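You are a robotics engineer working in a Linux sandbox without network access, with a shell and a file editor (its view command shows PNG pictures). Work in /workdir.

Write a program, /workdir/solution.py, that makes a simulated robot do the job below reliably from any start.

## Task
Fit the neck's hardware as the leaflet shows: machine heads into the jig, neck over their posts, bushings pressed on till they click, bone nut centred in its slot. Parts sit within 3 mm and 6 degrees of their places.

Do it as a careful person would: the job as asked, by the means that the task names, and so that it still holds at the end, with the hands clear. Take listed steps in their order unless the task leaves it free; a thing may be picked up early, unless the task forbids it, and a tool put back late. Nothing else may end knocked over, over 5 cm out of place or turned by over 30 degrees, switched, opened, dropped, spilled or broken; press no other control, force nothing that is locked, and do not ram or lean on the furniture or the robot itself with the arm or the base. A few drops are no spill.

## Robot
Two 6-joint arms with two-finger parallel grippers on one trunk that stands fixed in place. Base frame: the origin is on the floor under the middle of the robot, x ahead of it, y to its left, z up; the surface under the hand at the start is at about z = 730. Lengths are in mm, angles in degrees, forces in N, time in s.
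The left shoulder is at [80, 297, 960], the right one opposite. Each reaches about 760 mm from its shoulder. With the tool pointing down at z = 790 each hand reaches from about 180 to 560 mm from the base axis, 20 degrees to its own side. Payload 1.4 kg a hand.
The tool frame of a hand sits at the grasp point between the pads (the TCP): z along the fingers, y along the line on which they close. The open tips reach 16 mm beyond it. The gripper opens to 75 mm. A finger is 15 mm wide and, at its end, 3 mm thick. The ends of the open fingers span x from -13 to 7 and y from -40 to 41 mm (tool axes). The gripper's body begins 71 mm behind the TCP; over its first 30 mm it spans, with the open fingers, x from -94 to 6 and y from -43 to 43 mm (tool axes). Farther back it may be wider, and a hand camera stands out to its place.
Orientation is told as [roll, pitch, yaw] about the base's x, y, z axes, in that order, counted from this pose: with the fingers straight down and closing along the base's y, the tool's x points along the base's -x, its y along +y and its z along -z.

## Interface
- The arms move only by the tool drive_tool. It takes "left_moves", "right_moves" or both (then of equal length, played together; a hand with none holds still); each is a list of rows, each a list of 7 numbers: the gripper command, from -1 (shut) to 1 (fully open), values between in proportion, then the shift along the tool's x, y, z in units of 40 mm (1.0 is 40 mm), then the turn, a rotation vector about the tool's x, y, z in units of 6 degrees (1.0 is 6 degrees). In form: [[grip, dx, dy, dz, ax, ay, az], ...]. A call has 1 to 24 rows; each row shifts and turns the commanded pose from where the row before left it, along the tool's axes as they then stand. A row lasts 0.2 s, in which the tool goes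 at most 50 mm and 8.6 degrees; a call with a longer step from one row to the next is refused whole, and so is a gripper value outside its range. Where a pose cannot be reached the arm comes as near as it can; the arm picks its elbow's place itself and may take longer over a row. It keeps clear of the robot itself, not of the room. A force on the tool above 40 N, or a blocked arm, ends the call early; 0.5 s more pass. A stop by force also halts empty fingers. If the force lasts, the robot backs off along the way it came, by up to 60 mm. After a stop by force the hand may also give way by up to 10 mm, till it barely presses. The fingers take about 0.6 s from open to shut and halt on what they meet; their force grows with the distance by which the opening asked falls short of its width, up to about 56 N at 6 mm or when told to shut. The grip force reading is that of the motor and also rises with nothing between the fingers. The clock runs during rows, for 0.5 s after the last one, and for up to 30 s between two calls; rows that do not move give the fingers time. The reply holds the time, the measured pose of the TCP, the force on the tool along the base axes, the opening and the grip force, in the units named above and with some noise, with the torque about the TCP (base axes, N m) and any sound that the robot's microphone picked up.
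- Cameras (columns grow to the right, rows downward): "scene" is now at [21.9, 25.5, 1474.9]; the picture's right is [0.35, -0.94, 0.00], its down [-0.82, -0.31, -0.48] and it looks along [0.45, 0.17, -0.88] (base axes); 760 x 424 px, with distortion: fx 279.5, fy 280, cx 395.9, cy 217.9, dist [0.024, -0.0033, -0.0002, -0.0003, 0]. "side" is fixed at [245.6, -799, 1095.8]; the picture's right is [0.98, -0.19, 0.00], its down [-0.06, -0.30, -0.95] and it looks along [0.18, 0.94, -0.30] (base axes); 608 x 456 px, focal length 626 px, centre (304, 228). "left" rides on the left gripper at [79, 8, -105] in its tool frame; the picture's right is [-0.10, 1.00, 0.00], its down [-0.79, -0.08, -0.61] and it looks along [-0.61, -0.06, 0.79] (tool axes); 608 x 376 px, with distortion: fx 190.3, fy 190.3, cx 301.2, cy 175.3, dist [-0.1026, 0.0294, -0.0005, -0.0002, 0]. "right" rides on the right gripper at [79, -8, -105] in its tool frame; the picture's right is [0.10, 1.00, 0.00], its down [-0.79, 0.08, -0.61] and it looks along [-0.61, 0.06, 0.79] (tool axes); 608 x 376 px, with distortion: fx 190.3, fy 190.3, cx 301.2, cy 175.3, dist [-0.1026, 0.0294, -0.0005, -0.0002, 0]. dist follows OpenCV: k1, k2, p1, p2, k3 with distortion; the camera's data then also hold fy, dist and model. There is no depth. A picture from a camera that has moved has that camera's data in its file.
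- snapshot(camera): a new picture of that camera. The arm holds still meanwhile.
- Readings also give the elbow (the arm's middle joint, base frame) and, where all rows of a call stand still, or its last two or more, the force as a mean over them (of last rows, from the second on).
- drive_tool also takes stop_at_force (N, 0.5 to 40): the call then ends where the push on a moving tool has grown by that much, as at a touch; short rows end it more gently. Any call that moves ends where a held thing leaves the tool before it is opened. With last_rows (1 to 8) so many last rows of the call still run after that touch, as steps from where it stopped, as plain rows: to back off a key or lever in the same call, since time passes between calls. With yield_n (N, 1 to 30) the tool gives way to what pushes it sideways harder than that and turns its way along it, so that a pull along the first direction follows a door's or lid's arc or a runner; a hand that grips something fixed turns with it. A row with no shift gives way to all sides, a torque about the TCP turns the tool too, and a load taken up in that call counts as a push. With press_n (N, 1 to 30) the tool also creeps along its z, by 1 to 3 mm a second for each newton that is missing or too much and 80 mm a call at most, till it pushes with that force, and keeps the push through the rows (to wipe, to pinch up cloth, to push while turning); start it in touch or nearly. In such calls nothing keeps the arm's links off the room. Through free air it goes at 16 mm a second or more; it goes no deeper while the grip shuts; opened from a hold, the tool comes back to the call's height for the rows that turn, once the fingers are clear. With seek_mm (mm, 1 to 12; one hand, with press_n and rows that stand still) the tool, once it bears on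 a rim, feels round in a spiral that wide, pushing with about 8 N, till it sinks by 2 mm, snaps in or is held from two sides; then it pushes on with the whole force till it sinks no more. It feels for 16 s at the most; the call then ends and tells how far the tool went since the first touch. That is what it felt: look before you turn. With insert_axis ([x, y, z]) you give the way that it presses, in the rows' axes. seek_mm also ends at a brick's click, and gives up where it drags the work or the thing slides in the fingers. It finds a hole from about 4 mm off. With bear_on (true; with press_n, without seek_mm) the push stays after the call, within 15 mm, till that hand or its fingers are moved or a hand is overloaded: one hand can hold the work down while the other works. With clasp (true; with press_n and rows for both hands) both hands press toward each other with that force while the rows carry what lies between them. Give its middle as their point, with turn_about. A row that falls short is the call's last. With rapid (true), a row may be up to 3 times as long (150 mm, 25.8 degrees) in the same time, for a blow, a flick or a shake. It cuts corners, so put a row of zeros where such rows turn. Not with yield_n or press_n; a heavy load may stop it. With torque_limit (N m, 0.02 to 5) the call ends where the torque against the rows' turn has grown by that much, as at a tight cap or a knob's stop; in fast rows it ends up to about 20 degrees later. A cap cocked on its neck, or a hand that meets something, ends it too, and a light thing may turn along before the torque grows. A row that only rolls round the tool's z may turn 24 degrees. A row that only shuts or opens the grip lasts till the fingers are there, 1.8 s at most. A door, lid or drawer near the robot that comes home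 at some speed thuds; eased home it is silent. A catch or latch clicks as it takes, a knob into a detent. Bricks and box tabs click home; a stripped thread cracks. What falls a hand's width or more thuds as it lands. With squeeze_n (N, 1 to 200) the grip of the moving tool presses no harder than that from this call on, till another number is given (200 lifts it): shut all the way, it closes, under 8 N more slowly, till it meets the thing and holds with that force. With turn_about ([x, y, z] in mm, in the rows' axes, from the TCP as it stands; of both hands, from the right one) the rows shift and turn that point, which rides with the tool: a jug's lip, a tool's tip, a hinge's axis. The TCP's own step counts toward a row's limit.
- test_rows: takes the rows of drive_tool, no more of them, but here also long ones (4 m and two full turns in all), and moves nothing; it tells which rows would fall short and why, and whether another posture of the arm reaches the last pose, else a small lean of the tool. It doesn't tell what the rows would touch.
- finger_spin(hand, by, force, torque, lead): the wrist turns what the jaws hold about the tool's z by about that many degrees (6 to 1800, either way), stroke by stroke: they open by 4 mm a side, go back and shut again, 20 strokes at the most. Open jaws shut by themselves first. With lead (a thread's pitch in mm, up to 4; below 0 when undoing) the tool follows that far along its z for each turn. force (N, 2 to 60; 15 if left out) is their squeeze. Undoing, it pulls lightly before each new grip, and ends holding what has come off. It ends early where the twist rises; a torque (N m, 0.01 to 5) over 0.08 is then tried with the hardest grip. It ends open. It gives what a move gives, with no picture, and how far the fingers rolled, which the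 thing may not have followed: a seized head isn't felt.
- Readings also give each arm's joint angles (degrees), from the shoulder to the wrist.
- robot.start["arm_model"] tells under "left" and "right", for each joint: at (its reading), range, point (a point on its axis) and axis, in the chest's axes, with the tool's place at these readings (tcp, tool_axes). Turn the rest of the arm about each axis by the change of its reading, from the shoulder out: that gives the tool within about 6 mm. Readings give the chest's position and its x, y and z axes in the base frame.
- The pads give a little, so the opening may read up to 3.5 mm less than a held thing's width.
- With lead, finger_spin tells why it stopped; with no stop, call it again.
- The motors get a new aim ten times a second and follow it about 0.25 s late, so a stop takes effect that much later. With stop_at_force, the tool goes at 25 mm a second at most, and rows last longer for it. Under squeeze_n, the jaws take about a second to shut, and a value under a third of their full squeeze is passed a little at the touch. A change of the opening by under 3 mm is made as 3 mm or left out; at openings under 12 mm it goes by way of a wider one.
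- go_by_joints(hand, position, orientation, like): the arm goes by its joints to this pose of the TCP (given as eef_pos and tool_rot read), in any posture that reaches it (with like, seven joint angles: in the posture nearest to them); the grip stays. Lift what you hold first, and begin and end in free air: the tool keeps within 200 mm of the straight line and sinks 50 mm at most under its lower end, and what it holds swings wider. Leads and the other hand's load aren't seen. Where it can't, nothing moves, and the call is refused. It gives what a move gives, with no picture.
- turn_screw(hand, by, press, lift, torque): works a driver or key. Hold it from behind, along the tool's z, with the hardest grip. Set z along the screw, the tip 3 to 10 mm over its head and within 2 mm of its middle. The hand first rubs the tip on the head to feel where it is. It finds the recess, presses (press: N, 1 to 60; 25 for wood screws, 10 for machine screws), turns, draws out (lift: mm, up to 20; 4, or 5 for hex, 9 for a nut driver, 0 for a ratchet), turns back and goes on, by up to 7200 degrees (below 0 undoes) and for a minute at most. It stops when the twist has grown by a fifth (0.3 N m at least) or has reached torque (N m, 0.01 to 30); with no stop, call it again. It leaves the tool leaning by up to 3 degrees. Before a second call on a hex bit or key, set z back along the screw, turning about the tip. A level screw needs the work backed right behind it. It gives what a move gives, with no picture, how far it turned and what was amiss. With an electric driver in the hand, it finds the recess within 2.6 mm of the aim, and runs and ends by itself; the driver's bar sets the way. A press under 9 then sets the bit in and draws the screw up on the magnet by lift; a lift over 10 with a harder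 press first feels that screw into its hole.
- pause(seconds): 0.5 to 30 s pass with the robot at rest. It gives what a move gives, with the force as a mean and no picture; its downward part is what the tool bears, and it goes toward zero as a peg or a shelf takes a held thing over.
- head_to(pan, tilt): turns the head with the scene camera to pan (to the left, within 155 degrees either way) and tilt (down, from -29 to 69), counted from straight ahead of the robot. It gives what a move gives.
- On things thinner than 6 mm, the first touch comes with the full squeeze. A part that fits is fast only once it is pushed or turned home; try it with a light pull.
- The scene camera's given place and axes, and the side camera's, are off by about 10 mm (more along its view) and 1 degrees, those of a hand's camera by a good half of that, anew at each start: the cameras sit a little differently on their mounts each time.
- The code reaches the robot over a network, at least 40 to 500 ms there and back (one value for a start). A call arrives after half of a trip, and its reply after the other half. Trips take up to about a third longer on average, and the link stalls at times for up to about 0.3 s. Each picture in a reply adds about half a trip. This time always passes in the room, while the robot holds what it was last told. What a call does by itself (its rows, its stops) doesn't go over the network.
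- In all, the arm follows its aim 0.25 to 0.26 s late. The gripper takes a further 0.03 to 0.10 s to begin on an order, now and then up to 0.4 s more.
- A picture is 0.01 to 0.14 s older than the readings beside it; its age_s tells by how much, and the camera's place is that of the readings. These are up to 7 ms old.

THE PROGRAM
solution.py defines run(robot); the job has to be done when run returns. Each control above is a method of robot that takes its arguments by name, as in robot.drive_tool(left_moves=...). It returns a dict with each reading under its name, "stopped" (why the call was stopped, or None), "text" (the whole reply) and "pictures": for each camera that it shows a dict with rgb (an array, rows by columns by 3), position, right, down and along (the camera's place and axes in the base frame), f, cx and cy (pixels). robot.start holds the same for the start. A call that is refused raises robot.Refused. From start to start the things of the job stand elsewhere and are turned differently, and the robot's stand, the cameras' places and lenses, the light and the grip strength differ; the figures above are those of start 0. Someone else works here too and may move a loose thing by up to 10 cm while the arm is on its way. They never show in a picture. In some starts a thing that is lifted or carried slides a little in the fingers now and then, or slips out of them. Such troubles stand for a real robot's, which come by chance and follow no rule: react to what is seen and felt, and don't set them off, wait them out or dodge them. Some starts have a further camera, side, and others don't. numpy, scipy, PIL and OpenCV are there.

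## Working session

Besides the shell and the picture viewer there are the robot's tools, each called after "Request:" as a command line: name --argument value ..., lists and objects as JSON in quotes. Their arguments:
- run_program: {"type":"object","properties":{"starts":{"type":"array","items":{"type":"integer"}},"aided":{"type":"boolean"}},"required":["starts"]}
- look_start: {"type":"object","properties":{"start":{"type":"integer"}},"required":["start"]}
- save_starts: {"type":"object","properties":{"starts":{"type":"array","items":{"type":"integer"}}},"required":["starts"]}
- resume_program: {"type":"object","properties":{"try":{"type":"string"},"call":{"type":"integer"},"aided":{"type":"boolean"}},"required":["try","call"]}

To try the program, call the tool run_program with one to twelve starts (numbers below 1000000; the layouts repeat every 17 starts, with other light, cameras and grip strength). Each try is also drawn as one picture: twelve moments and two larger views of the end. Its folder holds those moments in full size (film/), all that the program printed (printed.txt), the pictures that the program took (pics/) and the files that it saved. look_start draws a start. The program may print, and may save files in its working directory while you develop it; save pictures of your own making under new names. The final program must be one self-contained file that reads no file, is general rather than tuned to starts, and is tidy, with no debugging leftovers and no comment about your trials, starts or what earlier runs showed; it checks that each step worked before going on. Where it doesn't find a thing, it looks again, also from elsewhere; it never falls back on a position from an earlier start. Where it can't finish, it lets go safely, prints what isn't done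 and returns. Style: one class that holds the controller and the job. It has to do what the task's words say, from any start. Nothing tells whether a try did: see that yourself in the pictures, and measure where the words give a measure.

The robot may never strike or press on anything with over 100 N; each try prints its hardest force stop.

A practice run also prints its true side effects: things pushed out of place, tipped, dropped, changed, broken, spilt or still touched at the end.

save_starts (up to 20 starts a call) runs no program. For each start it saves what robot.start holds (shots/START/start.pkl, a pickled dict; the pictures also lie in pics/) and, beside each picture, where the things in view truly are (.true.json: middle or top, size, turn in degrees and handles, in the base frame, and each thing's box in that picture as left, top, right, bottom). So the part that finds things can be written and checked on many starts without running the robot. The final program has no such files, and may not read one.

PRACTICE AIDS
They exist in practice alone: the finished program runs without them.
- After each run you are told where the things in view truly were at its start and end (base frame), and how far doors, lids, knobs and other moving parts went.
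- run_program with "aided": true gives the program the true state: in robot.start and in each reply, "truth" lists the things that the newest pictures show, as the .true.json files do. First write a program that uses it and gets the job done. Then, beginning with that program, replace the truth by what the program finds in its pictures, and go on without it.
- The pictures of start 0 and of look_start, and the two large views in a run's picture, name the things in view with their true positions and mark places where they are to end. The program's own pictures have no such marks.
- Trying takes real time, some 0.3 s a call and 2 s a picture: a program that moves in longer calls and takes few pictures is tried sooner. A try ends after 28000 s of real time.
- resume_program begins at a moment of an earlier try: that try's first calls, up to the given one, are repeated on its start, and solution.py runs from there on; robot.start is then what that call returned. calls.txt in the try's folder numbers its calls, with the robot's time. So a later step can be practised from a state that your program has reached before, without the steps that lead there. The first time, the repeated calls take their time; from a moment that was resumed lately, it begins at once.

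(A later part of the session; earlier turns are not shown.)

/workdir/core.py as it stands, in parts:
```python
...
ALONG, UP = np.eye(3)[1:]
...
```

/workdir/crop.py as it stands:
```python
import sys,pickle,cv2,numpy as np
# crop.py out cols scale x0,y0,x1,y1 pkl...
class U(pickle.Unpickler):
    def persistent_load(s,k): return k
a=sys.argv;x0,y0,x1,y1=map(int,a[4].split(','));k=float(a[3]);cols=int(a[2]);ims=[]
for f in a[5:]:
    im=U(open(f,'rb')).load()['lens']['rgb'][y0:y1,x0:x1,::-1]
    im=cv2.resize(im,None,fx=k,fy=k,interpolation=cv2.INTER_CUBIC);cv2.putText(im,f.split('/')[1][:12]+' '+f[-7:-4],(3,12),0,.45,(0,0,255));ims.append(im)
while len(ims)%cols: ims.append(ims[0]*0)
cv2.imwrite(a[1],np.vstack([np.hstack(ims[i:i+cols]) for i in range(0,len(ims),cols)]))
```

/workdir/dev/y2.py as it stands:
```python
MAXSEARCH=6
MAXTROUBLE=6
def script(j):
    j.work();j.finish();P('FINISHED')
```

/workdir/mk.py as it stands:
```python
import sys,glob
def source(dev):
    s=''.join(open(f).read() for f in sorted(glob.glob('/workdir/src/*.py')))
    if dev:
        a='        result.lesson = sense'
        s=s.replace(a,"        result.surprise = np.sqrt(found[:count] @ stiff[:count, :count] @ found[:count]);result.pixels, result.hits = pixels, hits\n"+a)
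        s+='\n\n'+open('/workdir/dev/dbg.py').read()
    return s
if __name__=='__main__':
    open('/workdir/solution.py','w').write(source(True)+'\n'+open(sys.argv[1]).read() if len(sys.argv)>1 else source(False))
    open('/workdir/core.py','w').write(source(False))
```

```bash
cd /workdir; for s in 025_start0 026_start25 026_start26 027_start40 027_start44 028_start55; do echo "== $s"; grep -B7 -A14 "left the tool" runs/$s/log.txt | grep -vE "match|MARK" | cut -c1-170; done
```

```text
== 025_start0
      nut8 True [-21.3 120.0 8.0 y-0.1 l0.1] err [-0.3 -0.  -0. ] true bone [373.0, 270.0, 752.0] y-90.0 l0
    trim 0.6 -> [ 0.47 -0.31] yaw 0.00 0 kicks [0.7 1.4 1.2 1.3 1.4 1.1]
    moved 11 short [-0.02 -0.   -0.04  0.09 -0.08 -0.  ] [-0.1 -0.1  0.1] F [0.5, -0.2, 1.1]
   in hand nut8 [-0.35 -0.47 -0.1 ]
    fingers 0 -> 3.6
   !! stopped in row 7 (left hand): the held thing left the tool; the commanded pose is now the measured one ['stopped in row 7 (left hand): the held thing left the tool;
TROUBLE the left arm was stopped: None call 464 view 115
   release nut8 on boar5 [-19.8 119.6 29.4 y-0.1 l0.6] w 0.0
    fingers 22 -> 22.0
    moved 6 short [ 0.06  0.24 -0.02  0.13  0.1  -0.02] [-0.9  0.1 -1.2] F [0.3, 0.0, -0.3]
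SEARCH [-19.79 119.65  29.42]
    moved 13 short [-0.1   0.13 -0.03 -0.25  0.21 -0.2 ] [ 1.   1.3 -0.9] F [0.2, -1.1, -0.2]
VIEW 116 left t=866.8 call=470 cpu=84 [377.8 275.5 859.9 y0 t-5]
   choose nut8 True [-13.8 119.8 0.0 y-0.5 l0.0] err [ 2.2 -0.2 -8. ] true bone [378.0, 270.0, 752.0] y-90.0 l0
PLAN nut8 [374.2 277.0 739.5 y0.1 l0.0] left from [374.2 277.0 761.9 y0 t20] to neck7 [486.8 6.4 807.8 y1 t20] cpu 0.2
--
    trim 0.4 -> [-0.39  0.05] yaw -0.17 0 kicks [0.7 1.4 1.2 1.3 1.4 1.1]
    moved 10 short [-0.03  0.13 -0.05  0.08 -0.04 -0.09] [-0.4  0.1 -0.5] F [-0.8, 0.0, -0.5]
   in hand nut8 [0.96 0.18 0.25]
    fingers 0 -> 15.9
TROUBLE a nut is not in the fingers as it should be call 478 view 118
SETDOWN nut8
   !! stopped in row 8 (left hand): the held thing left the tool; the commanded pose is now the measured one ['stopped in row 8 (left hand): the held thing left the tool;
TROUBLE the left arm was stopped: None call 480 view 118
   release nut8 on boar5 [-6.2 158.3 79.5 y0.5 l0.6] w 0.0
    fingers 22 -> 22.0
    moved 6 short [-0.12  0.2  -0.23  0.09  0.   -0.01] [ 0.7  0.7 -0. ] F [0.5, 0.3, -0.9]
SEARCH [ -6.23 158.3   79.52]
    moved 10 short [-0.04  0.2   0.01 -0.08 -0.06  0.06] [-0.  -0.  -1.2] F [-1.2, 0.3, -0.4]
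VIEW 119 left t=894.1 call=485 cpu=87 [391.8 315.6 860.3 y-0 t-5]
== 026_start25
      bass9 True [-52.1 -351.5 0.2 y-44.8 l1.3] err [-0.6  0.9  1. ] true bass [502.0, -115.0, 757.0] y-134.0 l0
    trim 0.7 -> [-0.56 -0.54] yaw 0.14 0 kicks [0.8 1.3 1.2 1.5 1.3 1.2]
    moved 7 short [ 0.02 -0.21  0.09 -0.03  0.01  0.1 ] [ 0.  -0.4  1.6] F [-2.0, 1.9, -0.1]
   in hand bass9 [ 0.47 -0.99  0.19]
    fingers 0 -> 4.4
   !! stopped in row 9 (left hand): the held thing left the tool; the commanded pose is now the measured one ['stopped in row 9 (left hand): the held thing left the tool;
TROUBLE the left arm was stopped: None call 181 view 40
   release bass9 on boar5 [-48.5 -352.8 18.9 y-44.8 l1.3] w 0.0
    fingers 32 -> 31.9
    moved 6 short [-0.04  0.21 -0.23  0.4  -0.01 -0.02] [-0.3  0.8 -1.4] F [1.1, -0.1, -0.1]
SEARCH [ -48.46 -352.78   18.86]
    moved 25 short [ 0.07  0.31  0.14 -0.57  0.25  0.24] [ 1.3  0.7 -2.5] F [-0.6, 0.5, -1.4]
    moved 16 short [-0.02 -0.43  0.44 -0.27  0.29 -0.23] [ 0.2 -1.1  1.4] F [-2.9, -0.7, -1.6]
VIEW 41 right t=418.6 call=188 cpu=63 [472.4 -104.1 855.7 y15 t10]
== 026_start26
      bass9 True [-52.7 -337.2 0.1 y15.8 l0.0] err [0.3 0.3 0.6] true bass [357.0, -235.0, 757.0] y-74.0 l0
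    trim 0.9 -> [-0.54 -0.45] yaw 0.05 1 kicks [1.1 1.3 1.2 1.9 1.2 1.2]
    moved 11 short [ 0.07  0.16  0.11 -0.2  -0.08  0.  ] [-0.6  0.5 -1.1] F [-0.7, -0.4, -0.4]
   in hand bass9 [1.32 0.57 0.8 ]
    fingers 0 -> 4.7
   !! stopped in row 8 (right hand): the held thing left the tool; the commanded pose is now the measured one ['stopped in row 8 (right hand): the held thing left the too
TROUBLE the right arm was stopped: None call 142 view 37
   release bass9 on boar5 [-49.4 -336.8 21.5 y15.9 l0.7] w 0.0
    fingers 32 -> 31.9
    moved 6 short [ 0.03  0.04  0.38  0.1  -0.03 -0.01] [-3.1 -0.3 -1.7] F [-1.0, -0.1, -0.9]
SEARCH [ -49.44 -336.76   21.54]
    moved 11 short [ 0.08  0.23 -0.12 -0.07  0.07  0.05] [ 0.5  0.4 -0.9] F [-1.4, -0.3, -0.3]
VIEW 38 right t=293.0 call=148 cpu=57 [350.8 -232.8 860.1 y15 t-5]
   choose bass9 True [-49.2 -334.7 -0.0 y14.6 l0.0] err [-0.2  0.4  0.5] true bass [361.0, -233.0, 757.0] y-75.0 l0
== 027_start40
    trim 1.1 -> [-0.47 -0.37] yaw 0.09 1 kicks [1.4 1.1 1.2 1.8 1.2 1.3]
    moved 10 short [ 0.03 -0.12 -0.04  0.07 -0.11 -0.  ] [ 0.3 -0.6  0.9] F [-0.5, 0.9, -1.1]
   in hand nut8 [ 0.01 -1.01 -0.96]
    fingers 0 -> 3.8
    moved 5 short [ 0.   -0.26  0.45 -0.59  0.01 -0.02] [ 0.2 -0.  -0.1] F [0.3, 0.9, -1.1]
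VIEW 116 left t=947.5 call=466 cpu=101 [429.9 222.6 789.6 y0 t10]
   !! stopped in row 17 (left hand): the held thing left the tool; the commanded pose is now the measured one ['stopped in row 17 (left hand): the held thing left the too
TROUBLE the left arm was stopped: None call 468 view 116
   release nut8 on boar5 [-72.5 -60.1 25.4 y14.9 l0.1] w 0.0
    fingers 22 -> 22.0
    moved 6 short [-0.04  0.06 -0.14  0.12  0.01 -0.02] [0.3 0.1 0.2] F [0.2, -0.8, -1.0]
SEARCH [-72.48 -60.14  25.44]
    moved 14 short [-0.13  0.14  0.05 -0.2  -0.13 -0.35] [ 0.8  0.4 -1.3] F [0.0, 0.9, 0.2]
VIEW 117 left t=965.2 call=474 cpu=102 [374.9 41.9 860.4 y-45 t-0]
   choose nut8 True [-71.4 -59.6 -0.0 y14.8 l0.0] err [-0.4 -0.6 -0. ] true bone [373.0, 41.0, 744.0] y-75.0 l0
PLAN nut8 [376.6 43.0 739.0 y15.1 l0.0] right from [375.2 42.6 761.3 y15 t25] to neck7 [542.7 -48.0 807.2 y0 t25] cpu 0.2
== 027_start44
   in hand bush16 [-0.53  0.43  0.12]
    fingers 0 -> 12.6
    moved 5 short [ 0.    0.02 -0.06  0.09  0.02  0.06] [-0. -0.  0.] F [0.0, 0.4, -0.5]
VIEW 102 right t=739.9 call=391 cpu=90 [375.8 -1.4 777.1 y45 t20]
      bush16 True [-70.8 -150.3 20.2 y-29.9 l0.0] err [ 0.2 -0.3  0.2] true bras [373.0, 0.0, 764.0] y66.0 l0
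   !! stopped in row 6 (right hand): the held thing left the tool; the commanded pose is now the measured one ['stopped in row 6 (right hand): the held thing left the too
TROUBLE the right arm was stopped: None call 393 view 102
   release bush16 on boar5 [-62.1 -154.8 80.7 y-31.2 l0.4] w 0.0
    fingers 28 -> 28.0
    moved 6 short [ 0.02 -0.36  0.55 -0.44  0.   -0.02] [-0.6 -0.3  0.2] F [0.9, 0.3, -0.2]
SEARCH [ -62.07 -154.76   80.66]
    moved 8 short [ 0.11  0.12 -0.13 -0.13  0.17 -0.04] [ 0.5  0.9 -0.4] F [0.0, 0.6, -0.9]
VIEW 103 right t=750.8 call=398 cpu=91 [378.5 -11.5 857.3 y45 t5]
   choose bush16 True [-64.9 -145.3 0.0 y-0.0 l0.0] err [ 0.1 -0.3  0. ] true bras [379.0, 5.0, 744.0] y67.0 l0
PLAN bush16 [383.6 6.3 737.4 y-0.3 l0.0] right from [381.8 4.6 757.0 y45 t20] to treb12 [520.9 -56.4 790.8 y27 t20] cpu 0.4
== 028_start55
VIEW 60 right t=479.0 call=233 cpu=49 [502.1 -150.5 904.6 y15 t21]
      neck [-197.0 -3.3 13.9 y1.5 l0.0] err [-0.1  0.2  0.7] true mapl [376.0, 147.0, 765.0] y-90.0 l0
    trim 0.9 -> [ 0.15 -0.01] yaw -0.22 1 kicks [1.2 1.2 1.2 1.2 1.2 1.2]
    moved 9 short [ 0.    0.17  0.03 -0.06  0.01  0.02] [-0.4  0.3 -1. ] F [-0.2, -0.5, -0.1]
   in hand neck7 [ 0.36 -0.58  0.82]
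    fingers 0 -> 46.2
   !! stopped in row 8 (left hand): the held thing left the tool; the commanded pose is now the measured one ['stopped in row 8 (left hand): the held thing left the tool;
TROUBLE the left arm was stopped: None call 238 view 60
   release neck7 on boar5 [-106.0 -249.0 51.7 y0.2 l2.5] w 0.0
    fingers 75 -> 74.3
    moved 6 short [ 0.02  0.19  0.25 -0.12  0.07  0.08] [-1.4  0.9 -2.1] F [-0.2, 0.0, -0.1]
    moved 16 short [-0.19  0.06 -0.13 -0.27  0.08  0.05] [ 1.   1.8 -0. ] F [0.5, 0.5, 0.3]
    moved 14 short [-0.02 -0.07 -0.22  0.28  0.03  0.19] [-0.  -0.   1.4] F [0.5, 0.0, 0.0]
VIEW 61 scene t=506.5 call=244 cpu=50 [0.0 0.0 0.0 y-180 t-0]
    moved 14 short [ 0.02  0.13 -0.26  0.54  0.22  0.07] [-1.  -0.8 -0.1] F [0.7, 0.1, 0.9]
VIEW 62 right t=513.9 call=247 cpu=52 [504.1 -147.7 901.1 y15 t20]
```

```bash
cd /workdir; python mk.py dev/y2.py; cat > dev/sum.sh <<'E'
for d in "$@"; do echo "== $(basename $d): $(grep -cE '^PLAN' $d/log.txt) carries, $(grep -c '^   push' $d/log.txt) pushes; $(grep GAUGE $d/log.txt | sed -E 's/GAUGE (True|False) \[[^]]*\] \[ *([-0-9.]+).*true/\1 \2 true/' | tr '\n' ';')"; grep -E "^TROUBLE|GAVE UP|CRASH|left the tool|passed its limit" $d/log.txt | cut -c1-110; grep -q FINISHED $d/log.txt || echo NOT FINISHED; done
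E
```

```text
(no output)
```

Request:
run_program --starts '[72,73,74,75,76,77,78,79,80,81,82,83]' --aided true

```text
start 72: the program ran to its end; ended at 1125 s after 516 calls; force stops 0; side effects: none; picture: runs/033_start72/film.png
truly, at the start (base frame, mm): maple guitar neck middle [376.0, 147.0, 765.0], turned -90.0 degrees; treble machine head middle [470.0, 77.0, 757.0], turned -86.0 degrees; treble machine head middle [470.0, 26.0, 757.0], turned -95.0 degrees; treble machine head middle [470.0, -29.0, 757.0], turned -88.0 degrees; bass machine head middle [470.0, -80.0, 757.0], turned -86.0 degrees; bass machine head middle [392.0, -227.0, 754.0], turned 45.0 degrees; bass machine head middle [481.0, -233.0, 752.0], turned 41.0 degrees; bone string nut middle [473.0, 270.0, 752.0], turned -90.0 degrees; brass bushing middle [452.0, 212.0, 752.0], turned 90.0 degrees; brass bushing middle [452.0, 172.0, 752.0], turned 90.0 degrees; brass bushing middle [452.0, 132.0, 752.0], turned 90.0 degrees; brass bushing middle [494.0, 212.0, 752.0], turned 90.0 degrees; brass bushing middle [494.0, 172.0, 752.0], turned 90.0 degrees; brass bushing middle [494.0, 132.0, 752.0], turned 90.0 degrees; green job board middle [494.0, 150.0, 741.0], turned -90.0 degrees; headstock jig middle [590.0, 156.0, 758.0], turned -90.0 degrees
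truly, at the end (base frame, mm): maple guitar neck middle [376.0, 147.0, 765.0], turned -90.0 degrees; treble machine head middle [520.0, -133.0, 772.0], turned -93.0 degrees; treble machine head middle [524.0, -60.0, 772.0], turned -91.0 degrees; treble machine head middle [522.0, -96.0, 772.0], turned -93.0 degrees; bass machine head middle [598.0, -63.0, 772.0], turned -93.0 degrees; bass machine head middle [376.0, -244.0, 744.0], turned -62.0 degrees; bass machine head middle [596.0, -100.0, 772.0], turned -94.0 degrees; bone string nut middle [473.0, 270.0, 752.0], turned -90.0 degrees; brass bushing middle [452.0, 212.0, 752.0], turned 90.0 degrees; brass bushing middle [452.0, 172.0, 752.0], turned 90.0 degrees; brass bushing middle [452.0, 132.0, 752.0], turned 90.0 degrees; brass bushing middle [494.0, 212.0, 752.0], turned 90.0 degrees; brass bushing middle [494.0, 172.0, 752.0], turned 90.0 degrees; brass bushing middle [494.0, 132.0, 752.0], turned 90.0 degrees; headstock jig middle [571.0, 152.0, 758.0], turned -93.0 degrees; green job board middle [494.0, 150.0, 741.0], turned -90.0 degrees
solution.py:1208: RuntimeWarning: invalid value encountered in subtract
  axis = np.cross((ground - ground.mean()) @ carry(upright, underside), UP)
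solution.py:1208: RuntimeWarning: invalid value encountered in matmul
  axis = np.cross((ground - ground.mean()) @ carry(upright, underside), UP)
gave up 'too much trouble: a machine head is not to be found'

start 73: the program ran to its end; ended at 1071 s after 516 calls; force stops 0; side effects: none; picture: runs/033_start73/film.png
truly, at the start (base frame, mm): maple guitar neck middle [326.0, 97.0, 765.0], turned -90.0 degrees; treble machine head middle [420.0, 27.0, 757.0], turned -86.0 degrees; treble machine head middle [420.0, -24.0, 757.0], turned -95.0 degrees; treble machine head middle [420.0, -79.0, 757.0], turned -88.0 degrees; bass machine head middle [420.0, -130.0, 757.0], turned -86.0 degrees; bass machine head middle [420.0, -186.0, 757.0], turned -95.0 degrees; bass machine head middle [416.0, -267.0, 757.0], turned 98.0 degrees; bone string nut middle [423.0, 220.0, 752.0], turned -90.0 degrees; brass bushing middle [402.0, 162.0, 752.0], turned 90.0 degrees; brass bushing middle [402.0, 122.0, 752.0], turned 90.0 degrees; brass bushing middle [402.0, 82.0, 752.0], turned 90.0 degrees; brass bushing middle [444.0, 162.0, 752.0], turned 90.0 degrees; brass bushing middle [444.0, 122.0, 752.0], turned 90.0 degrees; brass bushing middle [444.0, 82.0, 752.0], turned 90.0 degrees; green job board middle [444.0, 100.0, 741.0], turned -90.0 degrees; headstock jig middle [540.0, 106.0, 758.0], turned -90.0 degrees
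truly, at the end (base frame, mm): maple guitar neck middle [540.0, 97.0, 777.0], turned -90.0 degrees; treble machine head middle [504.0, -145.0, 772.0], turned -90.0 degrees; treble machine head middle [504.0, -182.0, 772.0], turned -90.0 degrees; treble machine head middle [503.0, -108.0, 772.0], turned -90.0 degrees; bass machine head middle [578.0, -108.0, 772.0], turned -90.0 degrees; bass machine head middle [578.0, -145.0, 772.0], turned -90.0 degrees; bass machine head middle [578.0, -182.0, 772.0], turned -90.0 degrees; bone string nut middle [539.0, -51.0, 789.0], turned -90.0 degrees; brass bushing middle [520.0, -180.0, 778.0], turned 36.0 degrees; brass bushing middle [520.0, -143.0, 778.0], turned 60.0 degrees; brass bushing middle [562.0, -143.0, 778.0], turned 61.0 degrees; brass bushing middle [520.0, -106.0, 778.0], turned 51.0 degrees; brass bushing middle [562.0, -180.0, 778.0], turned 61.0 degrees; brass bushing middle [562.0, -106.0, 778.0], turned 61.0 degrees; yellow power plug middle [543.0, -449.0, 736.0], turned 92.0 degrees; white power plug middle [582.0, -414.0, 736.0], turned 91.0 degrees

start 74: the program ran to its end; ended at 1062 s after 487 calls; force stops 0; side effects: none; picture: runs/033_start74/film.png
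truly, at the start (base frame, mm): maple guitar neck middle [326.0, 97.0, 765.0], turned -90.0 degrees; treble machine head middle [420.0, 27.0, 757.0], turned -86.0 degrees; treble machine head middle [420.0, -24.0, 757.0], turned -95.0 degrees; treble machine head middle [420.0, -79.0, 757.0], turned -88.0 degrees; bass machine head middle [420.0, -130.0, 757.0], turned -86.0 degrees; bass machine head middle [420.0, -185.0, 757.0], turned -95.0 degrees; bass machine head middle [373.0, -285.0, 753.0], turned 171.0 degrees; bone string nut middle [423.0, 220.0, 752.0], turned -90.0 degrees; brass bushing middle [402.0, 162.0, 752.0], turned 90.0 degrees; brass bushing middle [402.0, 122.0, 752.0], turned 90.0 degrees; brass bushing middle [402.0, 82.0, 752.0], turned 90.0 degrees; brass bushing middle [444.0, 162.0, 752.0], turned 90.0 degrees; brass bushing middle [444.0, 122.0, 752.0], turned 90.0 degrees; brass bushing middle [444.0, 82.0, 752.0], turned 90.0 degrees; green job board middle [444.0, 100.0, 741.0], turned -90.0 degrees; headstock jig middle [540.0, 106.0, 758.0], turned -90.0 degrees
truly, at the end (base frame, mm): maple guitar neck middle [540.0, 97.0, 777.0], turned -90.0 degrees; treble machine head middle [504.0, -145.0, 772.0], turned -90.0 degrees; treble machine head middle [504.0, -182.0, 772.0], turned -90.0 degrees; treble machine head middle [504.0, -108.0, 772.0], turned -90.0 degrees; bass machine head middle [578.0, -108.0, 772.0], turned -90.0 degrees; bass machine head middle [578.0, -145.0, 772.0], turned -90.0 degrees; bass machine head middle [578.0, -182.0, 772.0], turned -90.0 degrees; bone string nut middle [541.0, -51.0, 789.0], turned -90.0 degrees; brass bushing middle [520.0, -106.0, 778.0], turned 55.0 degrees; brass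 bushing middle [520.0, -180.0, 778.0], turned 60.0 degrees; brass bushing middle [562.0, -180.0, 778.0], turned 60.0 degrees; brass bushing middle [520.0, -143.0, 778.0], turned 35.0 degrees; brass bushing middle [562.0, -106.0, 778.0], turned 76.0 degrees; brass bushing middle [562.0, -143.0, 778.0], turned 61.0 degrees; yellow power plug middle [543.0, -449.0, 736.0], turned 92.0 degrees; white power plug middle [582.0, -414.0, 736.0], turned 91.0 degrees

start 75: the program ran to its end; ended at 1400 s after 660 calls; force stops 0; side effects: none; picture: runs/033_start75/film.png
truly, at the start (base frame, mm): maple guitar neck middle [426.0, 197.0, 765.0], turned -90.0 degrees; treble machine head middle [498.0, 133.0, 757.0], turned 166.0 degrees; treble machine head middle [520.0, 76.0, 757.0], turned -95.0 degrees; treble machine head middle [537.0, 17.0, 757.0], turned -79.0 degrees; bass machine head middle [520.0, -30.0, 757.0], turned -86.0 degrees; bass machine head middle [447.0, -193.0, 748.0], turned -116.0 degrees; bass machine head middle [520.0, -136.0, 757.0], turned -88.0 degrees; bone string nut middle [523.0, 320.0, 752.0], turned -90.0 degrees; brass bushing middle [502.0, 262.0, 752.0], turned 90.0 degrees; brass bushing middle [502.0, 222.0, 752.0], turned 90.0 degrees; brass bushing middle [502.0, 182.0, 752.0], turned 90.0 degrees; brass bushing middle [544.0, 262.0, 752.0], turned 90.0 degrees; brass bushing middle [544.0, 222.0, 752.0], turned 90.0 degrees; brass bushing middle [544.0, 182.0, 752.0], turned 90.0 degrees; green job board middle [544.0, 200.0, 741.0], turned -90.0 degrees; headstock jig middle [640.0, 206.0, 758.0], turned -90.0 degrees
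truly, at the end (base frame, mm): maple guitar neck middle [616.0, 193.0, 777.0], turned -94.0 degrees; treble machine head middle [561.0, -83.0, 772.0], turned -94.0 degrees; treble machine head middle [565.0, -10.0, 772.0], turned -93.0 degrees; treble machine head middle [563.0, -46.0, 772.0], turned -93.0 degrees; bass machine head middle [635.0, -88.0, 772.0], turned -94.0 degrees; bass machine head middle [637.0, -51.0, 772.0], turned -94.0 degrees; bass machine head middle [639.0, -14.0, 772.0], turned -93.0 degrees; bone string nut middle [606.0, 45.0, 789.0], turned -94.0 degrees; brass bushing middle [577.0, -82.0, 778.0], turned 48.0 degrees; brass bushing middle [582.0, -9.0, 778.0], turned 79.0 degrees; brass bushing middle [619.0, -85.0, 778.0], turned 66.0 degrees; brass bushing middle [579.0, -45.0, 778.0], turned 44.0 degrees; brass bushing middle [621.0, -48.0, 778.0], turned 52.0 degrees; brass bushing middle [624.0, -11.0, 778.0], turned 78.0 degrees; green job board middle [544.0, 200.0, 741.0], turned -90.0 degrees; yellow power plug middle [643.0, -349.0, 736.0], turned 92.0 degrees
truly, parts that move: mailer right front ear turns from 90 (shut) to 0 (open) degrees: -0 at the start, -0 to -0 on the way, -0 at the end

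start 76: the program ran to its end; ended at 1222 s after 564 calls; force stops 0; side effects: none; picture: runs/033_start76/film.png
truly, at the start (base frame, mm): maple guitar neck middle [426.0, 247.0, 765.0], turned -90.0 degrees; treble machine head middle [507.0, 181.0, 757.0], turned 125.0 degrees; treble machine head middle [520.0, 126.0, 757.0], turned -95.0 degrees; treble machine head middle [547.0, 58.0, 757.0], turned -134.0 degrees; bass machine head middle [435.0, -141.0, 752.0], turned -145.0 degrees; bass machine head middle [505.0, -41.0, 757.0], turned -29.0 degrees; bass machine head middle [502.0, -115.0, 757.0], turned -134.0 degrees; bone string nut middle [523.0, 370.0, 752.0], turned -90.0 degrees; brass bushing middle [502.0, 312.0, 752.0], turned 90.0 degrees; brass bushing middle [502.0, 272.0, 752.0], turned 90.0 degrees; brass bushing middle [502.0, 232.0, 752.0], turned 90.0 degrees; brass bushing middle [544.0, 312.0, 752.0], turned 90.0 degrees; brass bushing middle [544.0, 272.0, 752.0], turned 90.0 degrees; brass bushing middle [544.0, 232.0, 752.0], turned 90.0 degrees
truly, at the end (base frame, mm): maple guitar neck middle [615.0, 247.0, 777.0], turned -95.0 degrees; treble machine head middle [557.0, -29.0, 772.0], turned -94.0 degrees; treble machine head middle [562.0, 45.0, 772.0], turned -94.0 degrees; treble machine head middle [560.0, 8.0, 772.0], turned -94.0 degrees; bass machine head middle [633.0, 3.0, 772.0], turned -94.0 degrees; bass machine head middle [630.0, -34.0, 772.0], turned -95.0 degrees; bass machine head middle [636.0, 39.0, 772.0], turned -94.0 degrees; bone string nut middle [604.0, 99.0, 789.0], turned -95.0 degrees; brass bushing middle [579.0, 46.0, 778.0], turned 71.0 degrees; brass bushing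 middle [573.0, -28.0, 778.0], turned 56.0 degrees; brass bushing middle [617.0, 6.0, 778.0], turned 58.0 degrees; brass bushing middle [576.0, 9.0, 778.0], turned 55.0 degrees; brass bushing middle [615.0, -31.0, 778.0], turned 49.0 degrees; brass bushing middle [620.0, 43.0, 778.0], turned 77.0 degrees; green job board middle [544.0, 250.0, 741.0], turned -90.0 degrees; headstock jig middle [614.0, 256.0, 758.0], turned -94.0 degrees

start 77: the program ran to its end; ended at 962 s after 501 calls; force stops 0; side effects: none; picture: runs/033_start77/film.png
truly, at the start (base frame, mm): maple guitar neck middle [276.0, 97.0, 765.0], turned -90.0 degrees; treble machine head middle [370.0, 27.0, 757.0], turned -86.0 degrees; treble machine head middle [370.0, -24.0, 757.0], turned -95.0 degrees; treble machine head middle [370.0, -79.0, 757.0], turned -88.0 degrees; bass machine head middle [375.0, -135.0, 757.0], turned 138.0 degrees; bass machine head middle [280.0, -285.0, 753.0], turned 172.0 degrees; bass machine head middle [357.0, -235.0, 757.0], turned -74.0 degrees; bone string nut middle [373.0, 220.0, 752.0], turned -90.0 degrees; brass bushing middle [352.0, 162.0, 752.0], turned 90.0 degrees; brass bushing middle [352.0, 122.0, 752.0], turned 90.0 degrees; brass bushing middle [352.0, 82.0, 752.0], turned 90.0 degrees; brass bushing middle [394.0, 162.0, 752.0], turned 90.0 degrees; brass bushing middle [394.0, 122.0, 752.0], turned 90.0 degrees; brass bushing middle [394.0, 82.0, 752.0], turned 90.0 degrees; green job board middle [394.0, 100.0, 741.0], turned -90.0 degrees; headstock jig middle [490.0, 106.0, 758.0], turned -90.0 degrees
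truly, at the end (base frame, mm): maple guitar neck middle [490.0, 97.0, 777.0], turned -90.0 degrees; treble machine head middle [454.0, -145.0, 772.0], turned -90.0 degrees; treble machine head middle [454.0, -182.0, 772.0], turned -90.0 degrees; treble machine head middle [453.0, -108.0, 772.0], turned -90.0 degrees; bass machine head middle [528.0, -182.0, 772.0], turned -90.0 degrees; bass machine head middle [528.0, -145.0, 772.0], turned -91.0 degrees; bass machine head middle [527.0, -108.0, 772.0], turned -90.0 degrees; bone string nut middle [489.0, -51.0, 789.0], turned -90.0 degrees; brass bushing middle [470.0, -180.0, 778.0], turned 42.0 degrees; brass bushing middle [470.0, -143.0, 778.0], turned 36.0 degrees; brass bushing middle [512.0, -143.0, 778.0], turned 61.0 degrees; brass bushing middle [470.0, -106.0, 778.0], turned 40.0 degrees; brass bushing middle [512.0, -106.0, 778.0], turned 60.0 degrees; brass bushing middle [512.0, -180.0, 778.0], turned 59.0 degrees; yellow power plug middle [493.0, -449.0, 736.0], turned 92.0 degrees; white power plug middle [532.0, -414.0, 736.0], turned 91.0 degrees

start 78: the program ran to its end; ended at 1199 s after 565 calls; force stops 0; side effects: none; picture: runs/033_start78/film.png
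truly, at the start (base frame, mm): maple guitar neck middle [326.0, 147.0, 765.0], turned -90.0 degrees; treble machine head middle [420.0, 77.0, 757.0], turned -86.0 degrees; treble machine head middle [420.0, 26.0, 757.0], turned -95.0 degrees; treble machine head middle [420.0, -29.0, 757.0], turned -88.0 degrees; bass machine head middle [420.0, -80.0, 757.0], turned -86.0 degrees; bass machine head middle [420.0, -135.0, 757.0], turned -95.0 degrees; bass machine head middle [377.0, -218.0, 757.0], turned 83.0 degrees; bone string nut middle [423.0, 270.0, 752.0], turned -90.0 degrees; brass bushing middle [402.0, 212.0, 752.0], turned 90.0 degrees; brass bushing middle [402.0, 172.0, 752.0], turned 90.0 degrees; brass bushing middle [402.0, 132.0, 752.0], turned 90.0 degrees; brass bushing middle [444.0, 212.0, 752.0], turned 90.0 degrees; brass bushing middle [444.0, 172.0, 752.0], turned 90.0 degrees; brass bushing middle [444.0, 132.0, 752.0], turned 90.0 degrees; green job board middle [444.0, 150.0, 741.0], turned -90.0 degrees; yellow power plug middle [543.0, -399.0, 736.0], turned 92.0 degrees
truly, at the end (base frame, mm): maple guitar neck middle [540.0, 147.0, 777.0], turned -90.0 degrees; treble machine head middle [504.0, -95.0, 772.0], turned -90.0 degrees; treble machine head middle [504.0, -132.0, 772.0], turned -89.0 degrees; treble machine head middle [504.0, -58.0, 772.0], turned -89.0 degrees; bass machine head middle [578.0, -58.0, 772.0], turned -91.0 degrees; bass machine head middle [578.0, -95.0, 772.0], turned -90.0 degrees; bass machine head middle [578.0, -132.0, 772.0], turned -90.0 degrees; bone string nut middle [540.0, 0.0, 789.0], turned -90.0 degrees; brass bushing middle [520.0, -93.0, 778.0], turned 35.0 degrees; brass bushing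 middle [520.0, -56.0, 778.0], turned 61.0 degrees; brass bushing middle [562.0, -130.0, 778.0], turned 61.0 degrees; brass bushing middle [520.0, -130.0, 778.0], turned 34.0 degrees; brass bushing middle [562.0, -93.0, 778.0], turned 43.0 degrees; brass bushing middle [562.0, -56.0, 778.0], turned 77.0 degrees; yellow power plug middle [543.0, -399.0, 736.0], turned 92.0 degrees; white power plug middle [582.0, -364.0, 736.0], turned 91.0 degrees

start 79: the program ran to its end; ended at 911 s after 486 calls; force stops 0; side effects: none; picture: runs/033_start79/film.png
truly, at the start (base frame, mm): maple guitar neck middle [326.0, 97.0, 765.0], turned -90.0 degrees; treble machine head middle [435.0, 45.0, 757.0], turned 81.0 degrees; treble machine head middle [420.0, -24.0, 757.0], turned -95.0 degrees; treble machine head middle [408.0, -75.0, 757.0], turned 86.0 degrees; bass machine head middle [420.0, -130.0, 757.0], turned -86.0 degrees; bass machine head middle [420.0, -185.0, 757.0], turned -95.0 degrees; bass machine head middle [336.0, -268.0, 757.0], turned 104.0 degrees; bone string nut middle [423.0, 220.0, 752.0], turned -90.0 degrees; brass bushing middle [402.0, 162.0, 752.0], turned 90.0 degrees; brass bushing middle [402.0, 122.0, 752.0], turned 90.0 degrees; brass bushing middle [402.0, 82.0, 752.0], turned 90.0 degrees; brass bushing middle [444.0, 162.0, 752.0], turned 90.0 degrees; brass bushing middle [444.0, 122.0, 752.0], turned 90.0 degrees; brass bushing middle [444.0, 82.0, 752.0], turned 90.0 degrees; green job board middle [444.0, 100.0, 741.0], turned -90.0 degrees; headstock jig middle [540.0, 106.0, 758.0], turned -90.0 degrees
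truly, at the end (base frame, mm): maple guitar neck middle [540.0, 97.0, 777.0], turned -90.0 degrees; treble machine head middle [504.0, -145.0, 772.0], turned -89.0 degrees; treble machine head middle [504.0, -108.0, 772.0], turned -90.0 degrees; treble machine head middle [504.0, -182.0, 772.0], turned -90.0 degrees; bass machine head middle [577.0, -108.0, 772.0], turned -91.0 degrees; bass machine head middle [578.0, -145.0, 772.0], turned -90.0 degrees; bass machine head middle [578.0, -182.0, 772.0], turned -90.0 degrees; bone string nut middle [541.0, -51.0, 789.0], turned -90.0 degrees; brass bushing middle [520.0, -180.0, 778.0], turned 60.0 degrees; brass bushing middle [520.0, -143.0, 778.0], turned 61.0 degrees; brass bushing middle [562.0, -106.0, 778.0], turned 61.0 degrees; brass bushing middle [520.0, -106.0, 778.0], turned 52.0 degrees; brass bushing middle [562.0, -180.0, 778.0], turned 62.0 degrees; brass bushing middle [562.0, -143.0, 778.0], turned 61.0 degrees; yellow power plug middle [543.0, -449.0, 736.0], turned 92.0 degrees; white power plug middle [582.0, -414.0, 736.0], turned 91.0 degrees
solution.py:1208: RuntimeWarning: invalid value encountered in subtract
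  axis = np.cross((ground - ground.mean()) @ carry(upright, underside), UP)
solution.py:1208: RuntimeWarning: invalid value encountered in matmul
  axis = np.cross((ground - ground.mean()) @ carry(upright, underside), UP)

start 80: the program ran to its end; ended at 1029 s after 481 calls; force stops 0; side effects: none; picture: runs/033_start80/film.png
truly, at the start (base frame, mm): maple guitar neck middle [276.0, 247.0, 765.0], turned -90.0 degrees; treble machine head middle [370.0, 177.0, 757.0], turned -86.0 degrees; treble machine head middle [370.0, 126.0, 757.0], turned -95.0 degrees; treble machine head middle [401.0, 35.0, 757.0], turned -144.0 degrees; bass machine head middle [388.0, -39.0, 757.0], turned -123.0 degrees; bass machine head middle [381.0, -141.0, 752.0], turned -176.0 degrees; bass machine head middle [285.0, -96.0, 757.0], turned -90.0 degrees; bone string nut middle [373.0, 370.0, 752.0], turned -90.0 degrees; brass bushing middle [352.0, 312.0, 752.0], turned 90.0 degrees; brass bushing middle [352.0, 272.0, 752.0], turned 90.0 degrees; brass bushing middle [352.0, 232.0, 752.0], turned 90.0 degrees; brass bushing middle [394.0, 312.0, 752.0], turned 90.0 degrees; brass bushing middle [394.0, 272.0, 752.0], turned 90.0 degrees; brass bushing middle [394.0, 232.0, 752.0], turned 90.0 degrees; green job board middle [394.0, 250.0, 741.0], turned -90.0 degrees; headstock jig middle [490.0, 256.0, 758.0], turned -90.0 degrees
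truly, at the end (base frame, mm): maple guitar neck middle [490.0, 246.0, 777.0], turned -90.0 degrees; treble machine head middle [454.0, 41.0, 772.0], turned -90.0 degrees; treble machine head middle [454.0, 4.0, 772.0], turned -90.0 degrees; treble machine head middle [454.0, -33.0, 772.0], turned -90.0 degrees; bass machine head middle [528.0, 4.0, 772.0], turned -90.0 degrees; bass machine head middle [528.0, -33.0, 772.0], turned -90.0 degrees; bass machine head middle [528.0, 41.0, 772.0], turned -90.0 degrees; bone string nut middle [489.0, 98.0, 789.0], turned -90.0 degrees; brass bushing middle [470.0, 43.0, 778.0], turned 60.0 degrees; brass bushing middle [470.0, -31.0, 778.0], turned 45.0 degrees; brass bushing middle [512.0, -31.0, 778.0], turned 84.0 degrees; brass bushing middle [470.0, 6.0, 778.0], turned 62.0 degrees; brass bushing middle [512.0, 6.0, 778.0], turned 59.0 degrees; brass bushing middle [512.0, 43.0, 778.0], turned 80.0 degrees; green job board middle [394.0, 250.0, 741.0], turned -90.0 degrees; yellow power plug middle [493.0, -299.0, 736.0], turned 92.0 degrees

start 81: the program ran to its end; ended at 1153 s after 590 calls; force stops 0; side effects: none; picture: runs/033_start81/film.png
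truly, at the start (base frame, mm): maple guitar neck middle [376.0, 97.0, 765.0], turned -90.0 degrees; treble machine head middle [470.0, 27.0, 757.0], turned -86.0 degrees; treble machine head middle [470.0, -24.0, 757.0], turned -95.0 degrees; treble machine head middle [470.0, -79.0, 757.0], turned -88.0 degrees; bass machine head middle [470.0, -130.0, 757.0], turned -86.0 degrees; bass machine head middle [473.0, -196.0, 757.0], turned -128.0 degrees; bass machine head middle [394.0, -270.0, 757.0], turned 144.0 degrees; bone string nut middle [473.0, 220.0, 752.0], turned -90.0 degrees; brass bushing middle [452.0, 162.0, 752.0], turned 90.0 degrees; brass bushing middle [452.0, 122.0, 752.0], turned 90.0 degrees; brass bushing middle [452.0, 82.0, 752.0], turned 90.0 degrees; brass bushing middle [494.0, 162.0, 752.0], turned 90.0 degrees; brass bushing middle [494.0, 122.0, 752.0], turned 90.0 degrees; brass bushing middle [494.0, 82.0, 752.0], turned 90.0 degrees; green job board middle [494.0, 100.0, 741.0], turned -90.0 degrees
truly, at the end (base frame, mm): maple guitar neck middle [590.0, 97.0, 777.0], turned -90.0 degrees; treble machine head middle [554.0, -145.0, 772.0], turned -90.0 degrees; treble machine head middle [554.0, -182.0, 772.0], turned -90.0 degrees; treble machine head middle [554.0, -108.0, 772.0], turned -90.0 degrees; bass machine head middle [628.0, -108.0, 772.0], turned -90.0 degrees; bass machine head middle [628.0, -145.0, 772.0], turned -90.0 degrees; bass machine head middle [628.0, -182.0, 772.0], turned -90.0 degrees; bone string nut middle [590.0, -51.0, 789.0], turned -90.0 degrees; brass bushing middle [570.0, -180.0, 778.0], turned 36.0 degrees; brass bushing middle [570.0, -143.0, 778.0], turned 60.0 degrees; brass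 bushing middle [612.0, -180.0, 778.0], turned 60.0 degrees; brass bushing middle [570.0, -106.0, 778.0], turned 37.0 degrees; brass bushing middle [612.0, -143.0, 778.0], turned 58.0 degrees; brass bushing middle [612.0, -106.0, 778.0], turned 61.0 degrees; yellow power plug middle [593.0, -449.0, 736.0], turned 92.0 degrees; white power plug middle [632.0, -414.0, 736.0], turned 91.0 degrees

start 82: the program ran to its end; ended at 1009 s after 498 calls; force stops 0; side effects: none; picture: runs/033_start82/film.png
truly, at the start (base frame, mm): maple guitar neck middle [376.0, 97.0, 765.0], turned -90.0 degrees; treble machine head middle [470.0, 27.0, 757.0], turned -86.0 degrees; treble machine head middle [470.0, -24.0, 757.0], turned -95.0 degrees; treble machine head middle [470.0, -79.0, 757.0], turned -88.0 degrees; bass machine head middle [470.0, -130.0, 757.0], turned -86.0 degrees; bass machine head middle [474.0, -226.0, 757.0], turned -95.0 degrees; bass machine head middle [382.0, -285.0, 753.0], turned 150.0 degrees; bone string nut middle [473.0, 220.0, 752.0], turned -90.0 degrees; brass bushing middle [452.0, 162.0, 752.0], turned 90.0 degrees; brass bushing middle [452.0, 122.0, 752.0], turned 90.0 degrees; brass bushing middle [452.0, 82.0, 752.0], turned 90.0 degrees; brass bushing middle [494.0, 162.0, 752.0], turned 90.0 degrees; brass bushing middle [494.0, 122.0, 752.0], turned 90.0 degrees; brass bushing middle [494.0, 82.0, 752.0], turned 90.0 degrees; green job board middle [494.0, 100.0, 741.0], turned -90.0 degrees; headstock jig middle [590.0, 106.0, 758.0], turned -90.0 degrees
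truly, at the end (base frame, mm): maple guitar neck middle [590.0, 98.0, 777.0], turned -90.0 degrees; treble machine head middle [554.0, -145.0, 772.0], turned -90.0 degrees; treble machine head middle [554.0, -182.0, 772.0], turned -90.0 degrees; treble machine head middle [554.0, -108.0, 772.0], turned -90.0 degrees; bass machine head middle [628.0, -108.0, 772.0], turned -90.0 degrees; bass machine head middle [628.0, -145.0, 772.0], turned -90.0 degrees; bass machine head middle [628.0, -182.0, 772.0], turned -90.0 degrees; bone string nut middle [589.0, -50.0, 789.0], turned -90.0 degrees; brass bushing middle [570.0, -105.0, 778.0], turned 46.0 degrees; brass bushing middle [570.0, -142.0, 778.0], turned 58.0 degrees; brass bushing middle [612.0, -179.0, 778.0], turned 60.0 degrees; brass bushing middle [570.0, -179.0, 778.0], turned 38.0 degrees; brass bushing middle [612.0, -142.0, 778.0], turned 58.0 degrees; brass bushing middle [612.0, -105.0, 778.0], turned 54.0 degrees; yellow power plug middle [593.0, -449.0, 736.0], turned 92.0 degrees; white power plug middle [632.0, -414.0, 736.0], turned 91.0 degrees

start 83: the program ran to its end; ended at 1107 s after 580 calls; force stops 0; side effects: none; picture: runs/033_start83/film.png
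truly, at the start (base frame, mm): maple guitar neck middle [426.0, 247.0, 765.0], turned -90.0 degrees; treble machine head middle [520.0, 177.0, 757.0], turned -86.0 degrees; treble machine head middle [520.0, 126.0, 757.0], turned -95.0 degrees; treble machine head middle [520.0, 71.0, 757.0], turned -88.0 degrees; bass machine head middle [520.0, 20.0, 757.0], turned -86.0 degrees; bass machine head middle [537.0, -75.0, 757.0], turned -84.0 degrees; bass machine head middle [440.0, -115.0, 757.0], turned -131.0 degrees; bone string nut middle [523.0, 370.0, 752.0], turned -90.0 degrees; brass bushing middle [502.0, 312.0, 752.0], turned 90.0 degrees; brass bushing middle [502.0, 272.0, 752.0], turned 90.0 degrees; brass bushing middle [502.0, 232.0, 752.0], turned 90.0 degrees; brass bushing middle [544.0, 312.0, 752.0], turned 90.0 degrees; brass bushing middle [544.0, 272.0, 752.0], turned 90.0 degrees; brass bushing middle [544.0, 232.0, 752.0], turned 90.0 degrees; green job board middle [544.0, 250.0, 741.0], turned -90.0 degrees; headstock jig middle [640.0, 256.0, 758.0], turned -90.0 degrees
truly, at the end (base frame, mm): maple guitar neck middle [615.0, 247.0, 777.0], turned -95.0 degrees; treble machine head middle [558.0, 8.0, 772.0], turned -94.0 degrees; treble machine head middle [561.0, 45.0, 772.0], turned -94.0 degrees; treble machine head middle [556.0, -29.0, 772.0], turned -94.0 degrees; bass machine head middle [629.0, -34.0, 772.0], turned -94.0 degrees; bass machine head middle [635.0, 39.0, 772.0], turned -94.0 degrees; bass machine head middle [632.0, 3.0, 772.0], turned -94.0 degrees; bone string nut middle [602.0, 99.0, 789.0], turned -95.0 degrees; brass bushing middle [574.0, 9.0, 778.0], turned 53.0 degrees; brass bushing middle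 [577.0, 46.0, 778.0], turned 69.0 degrees; brass bushing middle [613.0, -31.0, 778.0], turned 63.0 degrees; brass bushing middle [572.0, -28.0, 778.0], turned 50.0 degrees; brass bushing middle [616.0, 6.0, 778.0], turned 62.0 degrees; brass bushing middle [619.0, 43.0, 778.0], turned 72.0 degrees; green job board middle [544.0, 250.0, 741.0], turned -90.0 degrees; headstock jig middle [614.0, 256.0, 758.0], turned -94.0 degrees
truly, parts that move: mailer right inner wall turns from 90 (shut) to 0 (open) degrees: -0 at the start, -0 to -0 on the way, -0 at the end; mailer right wall top turns from 90 (shut) to 0 (open) degrees: -0 at the start, -0 to -0 on the way, -0 at the end; mailer right front ear turns from 90 (shut) to 0 (open) degrees: -0 at the start, -0 to -0 on the way, -0 at the end
```

```bash
cd /workdir; sh dev/sum.sh runs/033_*
```

```text
== 033_start72: 7 carries, 0 pushes; 
TROUBLE the fingers did not close on a machine head call 217 view 48
TROUBLE a machine head is not to be found call 276 view 65
TROUBLE a machine head is not to be found call 335 view 82
TROUBLE a machine head is not to be found call 394 view 99
TROUBLE a machine head is not to be found call 455 view 116
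TROUBLE a machine head is not to be found call 516 view 133
GAVE UP    ~~~~~~^^
NOT FINISHED
== 033_start73: 17 carries, 6 pushes; False 2.1 true 1.4;True -1.2 true -1.6;
== 033_start74: 17 carries, 6 pushes; True 0.3 true 0.4;
== 033_start75: 23 carries, 6 pushes; True -0.3 true -0.3;
TROUBLE a machine head is not where it was call 114 view 26
== 033_start76: 18 carries, 6 pushes; True 0.4 true 0.3;
== 033_start77: 16 carries, 6 pushes; True -1.5 true -1.6;
== 033_start78: 19 carries, 6 pushes; True -0.9 true -0.6;
TROUBLE a machine head is not where it was call 96 view 23
== 033_start79: 17 carries, 6 pushes; True 0.4 true 0.4;
== 033_start80: 15 carries, 6 pushes; True -1.2 true -1.6;
== 033_start81: 17 carries, 6 pushes; True -0.5 true -0.6;
== 033_start82: 18 carries, 6 pushes; True -0.6 true -1.6;
== 033_start83: 20 carries, 6 pushes; True -0.2 true -0.7;
TROUBLE a machine head is not where it was call 64 view 15
```

```bash
cd /workdir; awk '/^PLAN/{n++} n==7' runs/033_start72/log.txt | head -42 | cut -c1-190; python crop.py v/a.png 2 1.6 130,60,480,330 runs/033_start72/im/0{46,47,48,49}.pkl
```

```text
PLAN bass14 [403.1 -223.4 732.7 y134.9 l4.4] right from [400.7 -226.7 768.4 y60 t14] to boar5 [439.8 -169.0 775.6 y-30 t10] cpu 1.6
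    moved 15 short [-0.18 -0.12 -0.02  0.13 -0.1  -0.38] [ 0.3 -0.9  0.8] F [-0.9, 0.0, -0.6]
VIEW 47 right t=421.3 call=209 cpu=60 [400.3 -225.8 822.8 y60 t14]
    match boar5 jig6 neck7 [0.95 0.9  0.84] [326. 206. 209.] surp 0.9 [ 1.52 -0.69 -0.56 -0.01 -0.06 -0.15]
    match bass14 [0.8] [127.] surp 2.8 [ 1.    0.14  2.4  -1.62 -4.62  1.09]
      bass14 True [-88.5 -383.6 -4.6 y136.8 l7.8] err [2.1 3.3 0.3] true bass [393.0, -227.0, 754.0] y45.0 l28
    moved 5 short [ 0.2   0.13  0.44 -0.68 -0.17  0.38] [-1.1  1.8 -2.2] F [0.2, -0.9, -1.0]
VIEW 48 right t=424.5 call=211 cpu=60 [412.1 -229.6 790.7 y61 t19]
    match boar5 jig6 neck7 [0.95 0.91 0.84] [310. 156. 193.] surp 0.7 [ 0.45 -0.09  0.42  0.07 -0.02 -0.01]
    match bass14 [0.77] [162.] surp 1.8 [ 0.05 -0.44  0.27 -2.48 -1.13  0.5 ]
      bass14 True [-88.3 -383.2 -4.3 y137.5 l10.4] err [1.9 2.7 0.8] true bass [393.0, -227.0, 754.0] y45.0 l28
    trim 1.2 -> [0.18 0.4 ] yaw -0.33 2 kicks [1.3 1.4 1.2 1.3 1.1 1.2]
    moved 10 short [-0.12  0.38 -0.11  0.08  0.01 -0.1 ] [-0.5 -0.8 -1.8] F [-0.2, 0.4, -0.4]
   in hand bass14 [1.08 0.18 1.48]
    fingers 0 -> 0.0
   release bass14 on boar5 [-88.4 -382.8 -4.3 y137.5 l10.5] w 0.0
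    fingers 32 -> 32.0
    moved 6 short [-0.08 -0.05 -0.4   0.66 -0.03 -0.02] [ 0.2 -0.4  1.6] F [-0.4, 0.2, -0.3]
TROUBLE the fingers did not close on a machine head call 217 view 48
MARK trouble call=217 t=438.0
SEARCH [ -88.37 -382.78   -4.27]
    moved 12 short [ 0.18 -0.3   0.85 -0.67  0.17  0.31] [-1.4  0.6 -1.6] F [1.0, -0.1, 0.4]
VIEW 49 right t=444.9 call=221 cpu=61 [414.1 -220.3 860.7 y15 t-5]
    match boar5 jig6 neck7 [0.97 0.97 0.91] [465. 676. 673.] surp 1.0 [-1.15 -0.14 -0.71 -0.13  0.01  0.09]
    match treb14 [0.35] [123.] surp 2.3 [  0.04  -0.6    0.39  -1.07  -0.56 -10.39]
    match bass14 [0.38] [118.] surp 1.1 [1.25 0.32 0.59 1.43 0.33 4.42]
    match treb14 [0.44] [122.] surp 2.3 [3.21 0.4  0.54 1.77 1.99 9.23]
    match bass14 [0.31] [128.] surp 3.0 [ 3.19  8.9  -0.82  2.22  0.07 -9.52]
    match treb14 [0.4] [137.] surp 2.9 [ 4.81 -0.71  0.2   2.07  2.85 11.1 ]
    match bass14 [0.25] [135.] surp 3.1 [ 4.31  8.3  -0.48  1.28  0.96 -9.16]
   choose bass14 False [-92.1 -392.7 -5.2 y136.2 l20.0] 
    match treb14 [0.44] [119.] surp 1.2 [ 1.2   0.07  0.51 -0.2  -0.99 -5.03]
    match bass14 [0.36] [113.] surp 0.6 [ 1.28 -0.03  0.46  0.29 -0.43 -2.05]
    match treb14 [0.4] [122.] surp 1.7 [ 3.21 -2.35  0.14  0.27  1.07  6.2 ]
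    match bass14 [0.45] [117.] surp 3.3 [1.68 8.21 0.08 3.82 4.44 4.95]
    match treb14 [0.41] [137.] surp 2.2 [ 4.78 -1.77  0.33 -0.66  2.91  5.14]
    match bass14 [0.35] [147.] surp 1.8 [ 3.92 -1.53  0.67 -0.73  3.37 -0.36]
   choose bass14 False [-91.9 -392.4 -5.2 y143.9 l20.0] 
    moved 4 short [ 0.04 -0.45 -0.2   0.46  0.26 -0.09] [ 0.2 -0.5  3.6] F [0.7, 0.3, -0.7]
VIEW 50 right t=450.9 call=224 cpu=64 [390.4 -226.1 855.6 y15 t-5]
    match boar5 jig6 neck7 [0.98 0.97 0.91] [472. 552. 568.] surp 1.3 [ 0.29 -1.26 -0.4  -0.07  0.03 -0.11]
    match treb14 [0.35] [109.] surp 2.6 [ -0.18  -1.53   0.22  -1.38  -1.5  -11.53]
```

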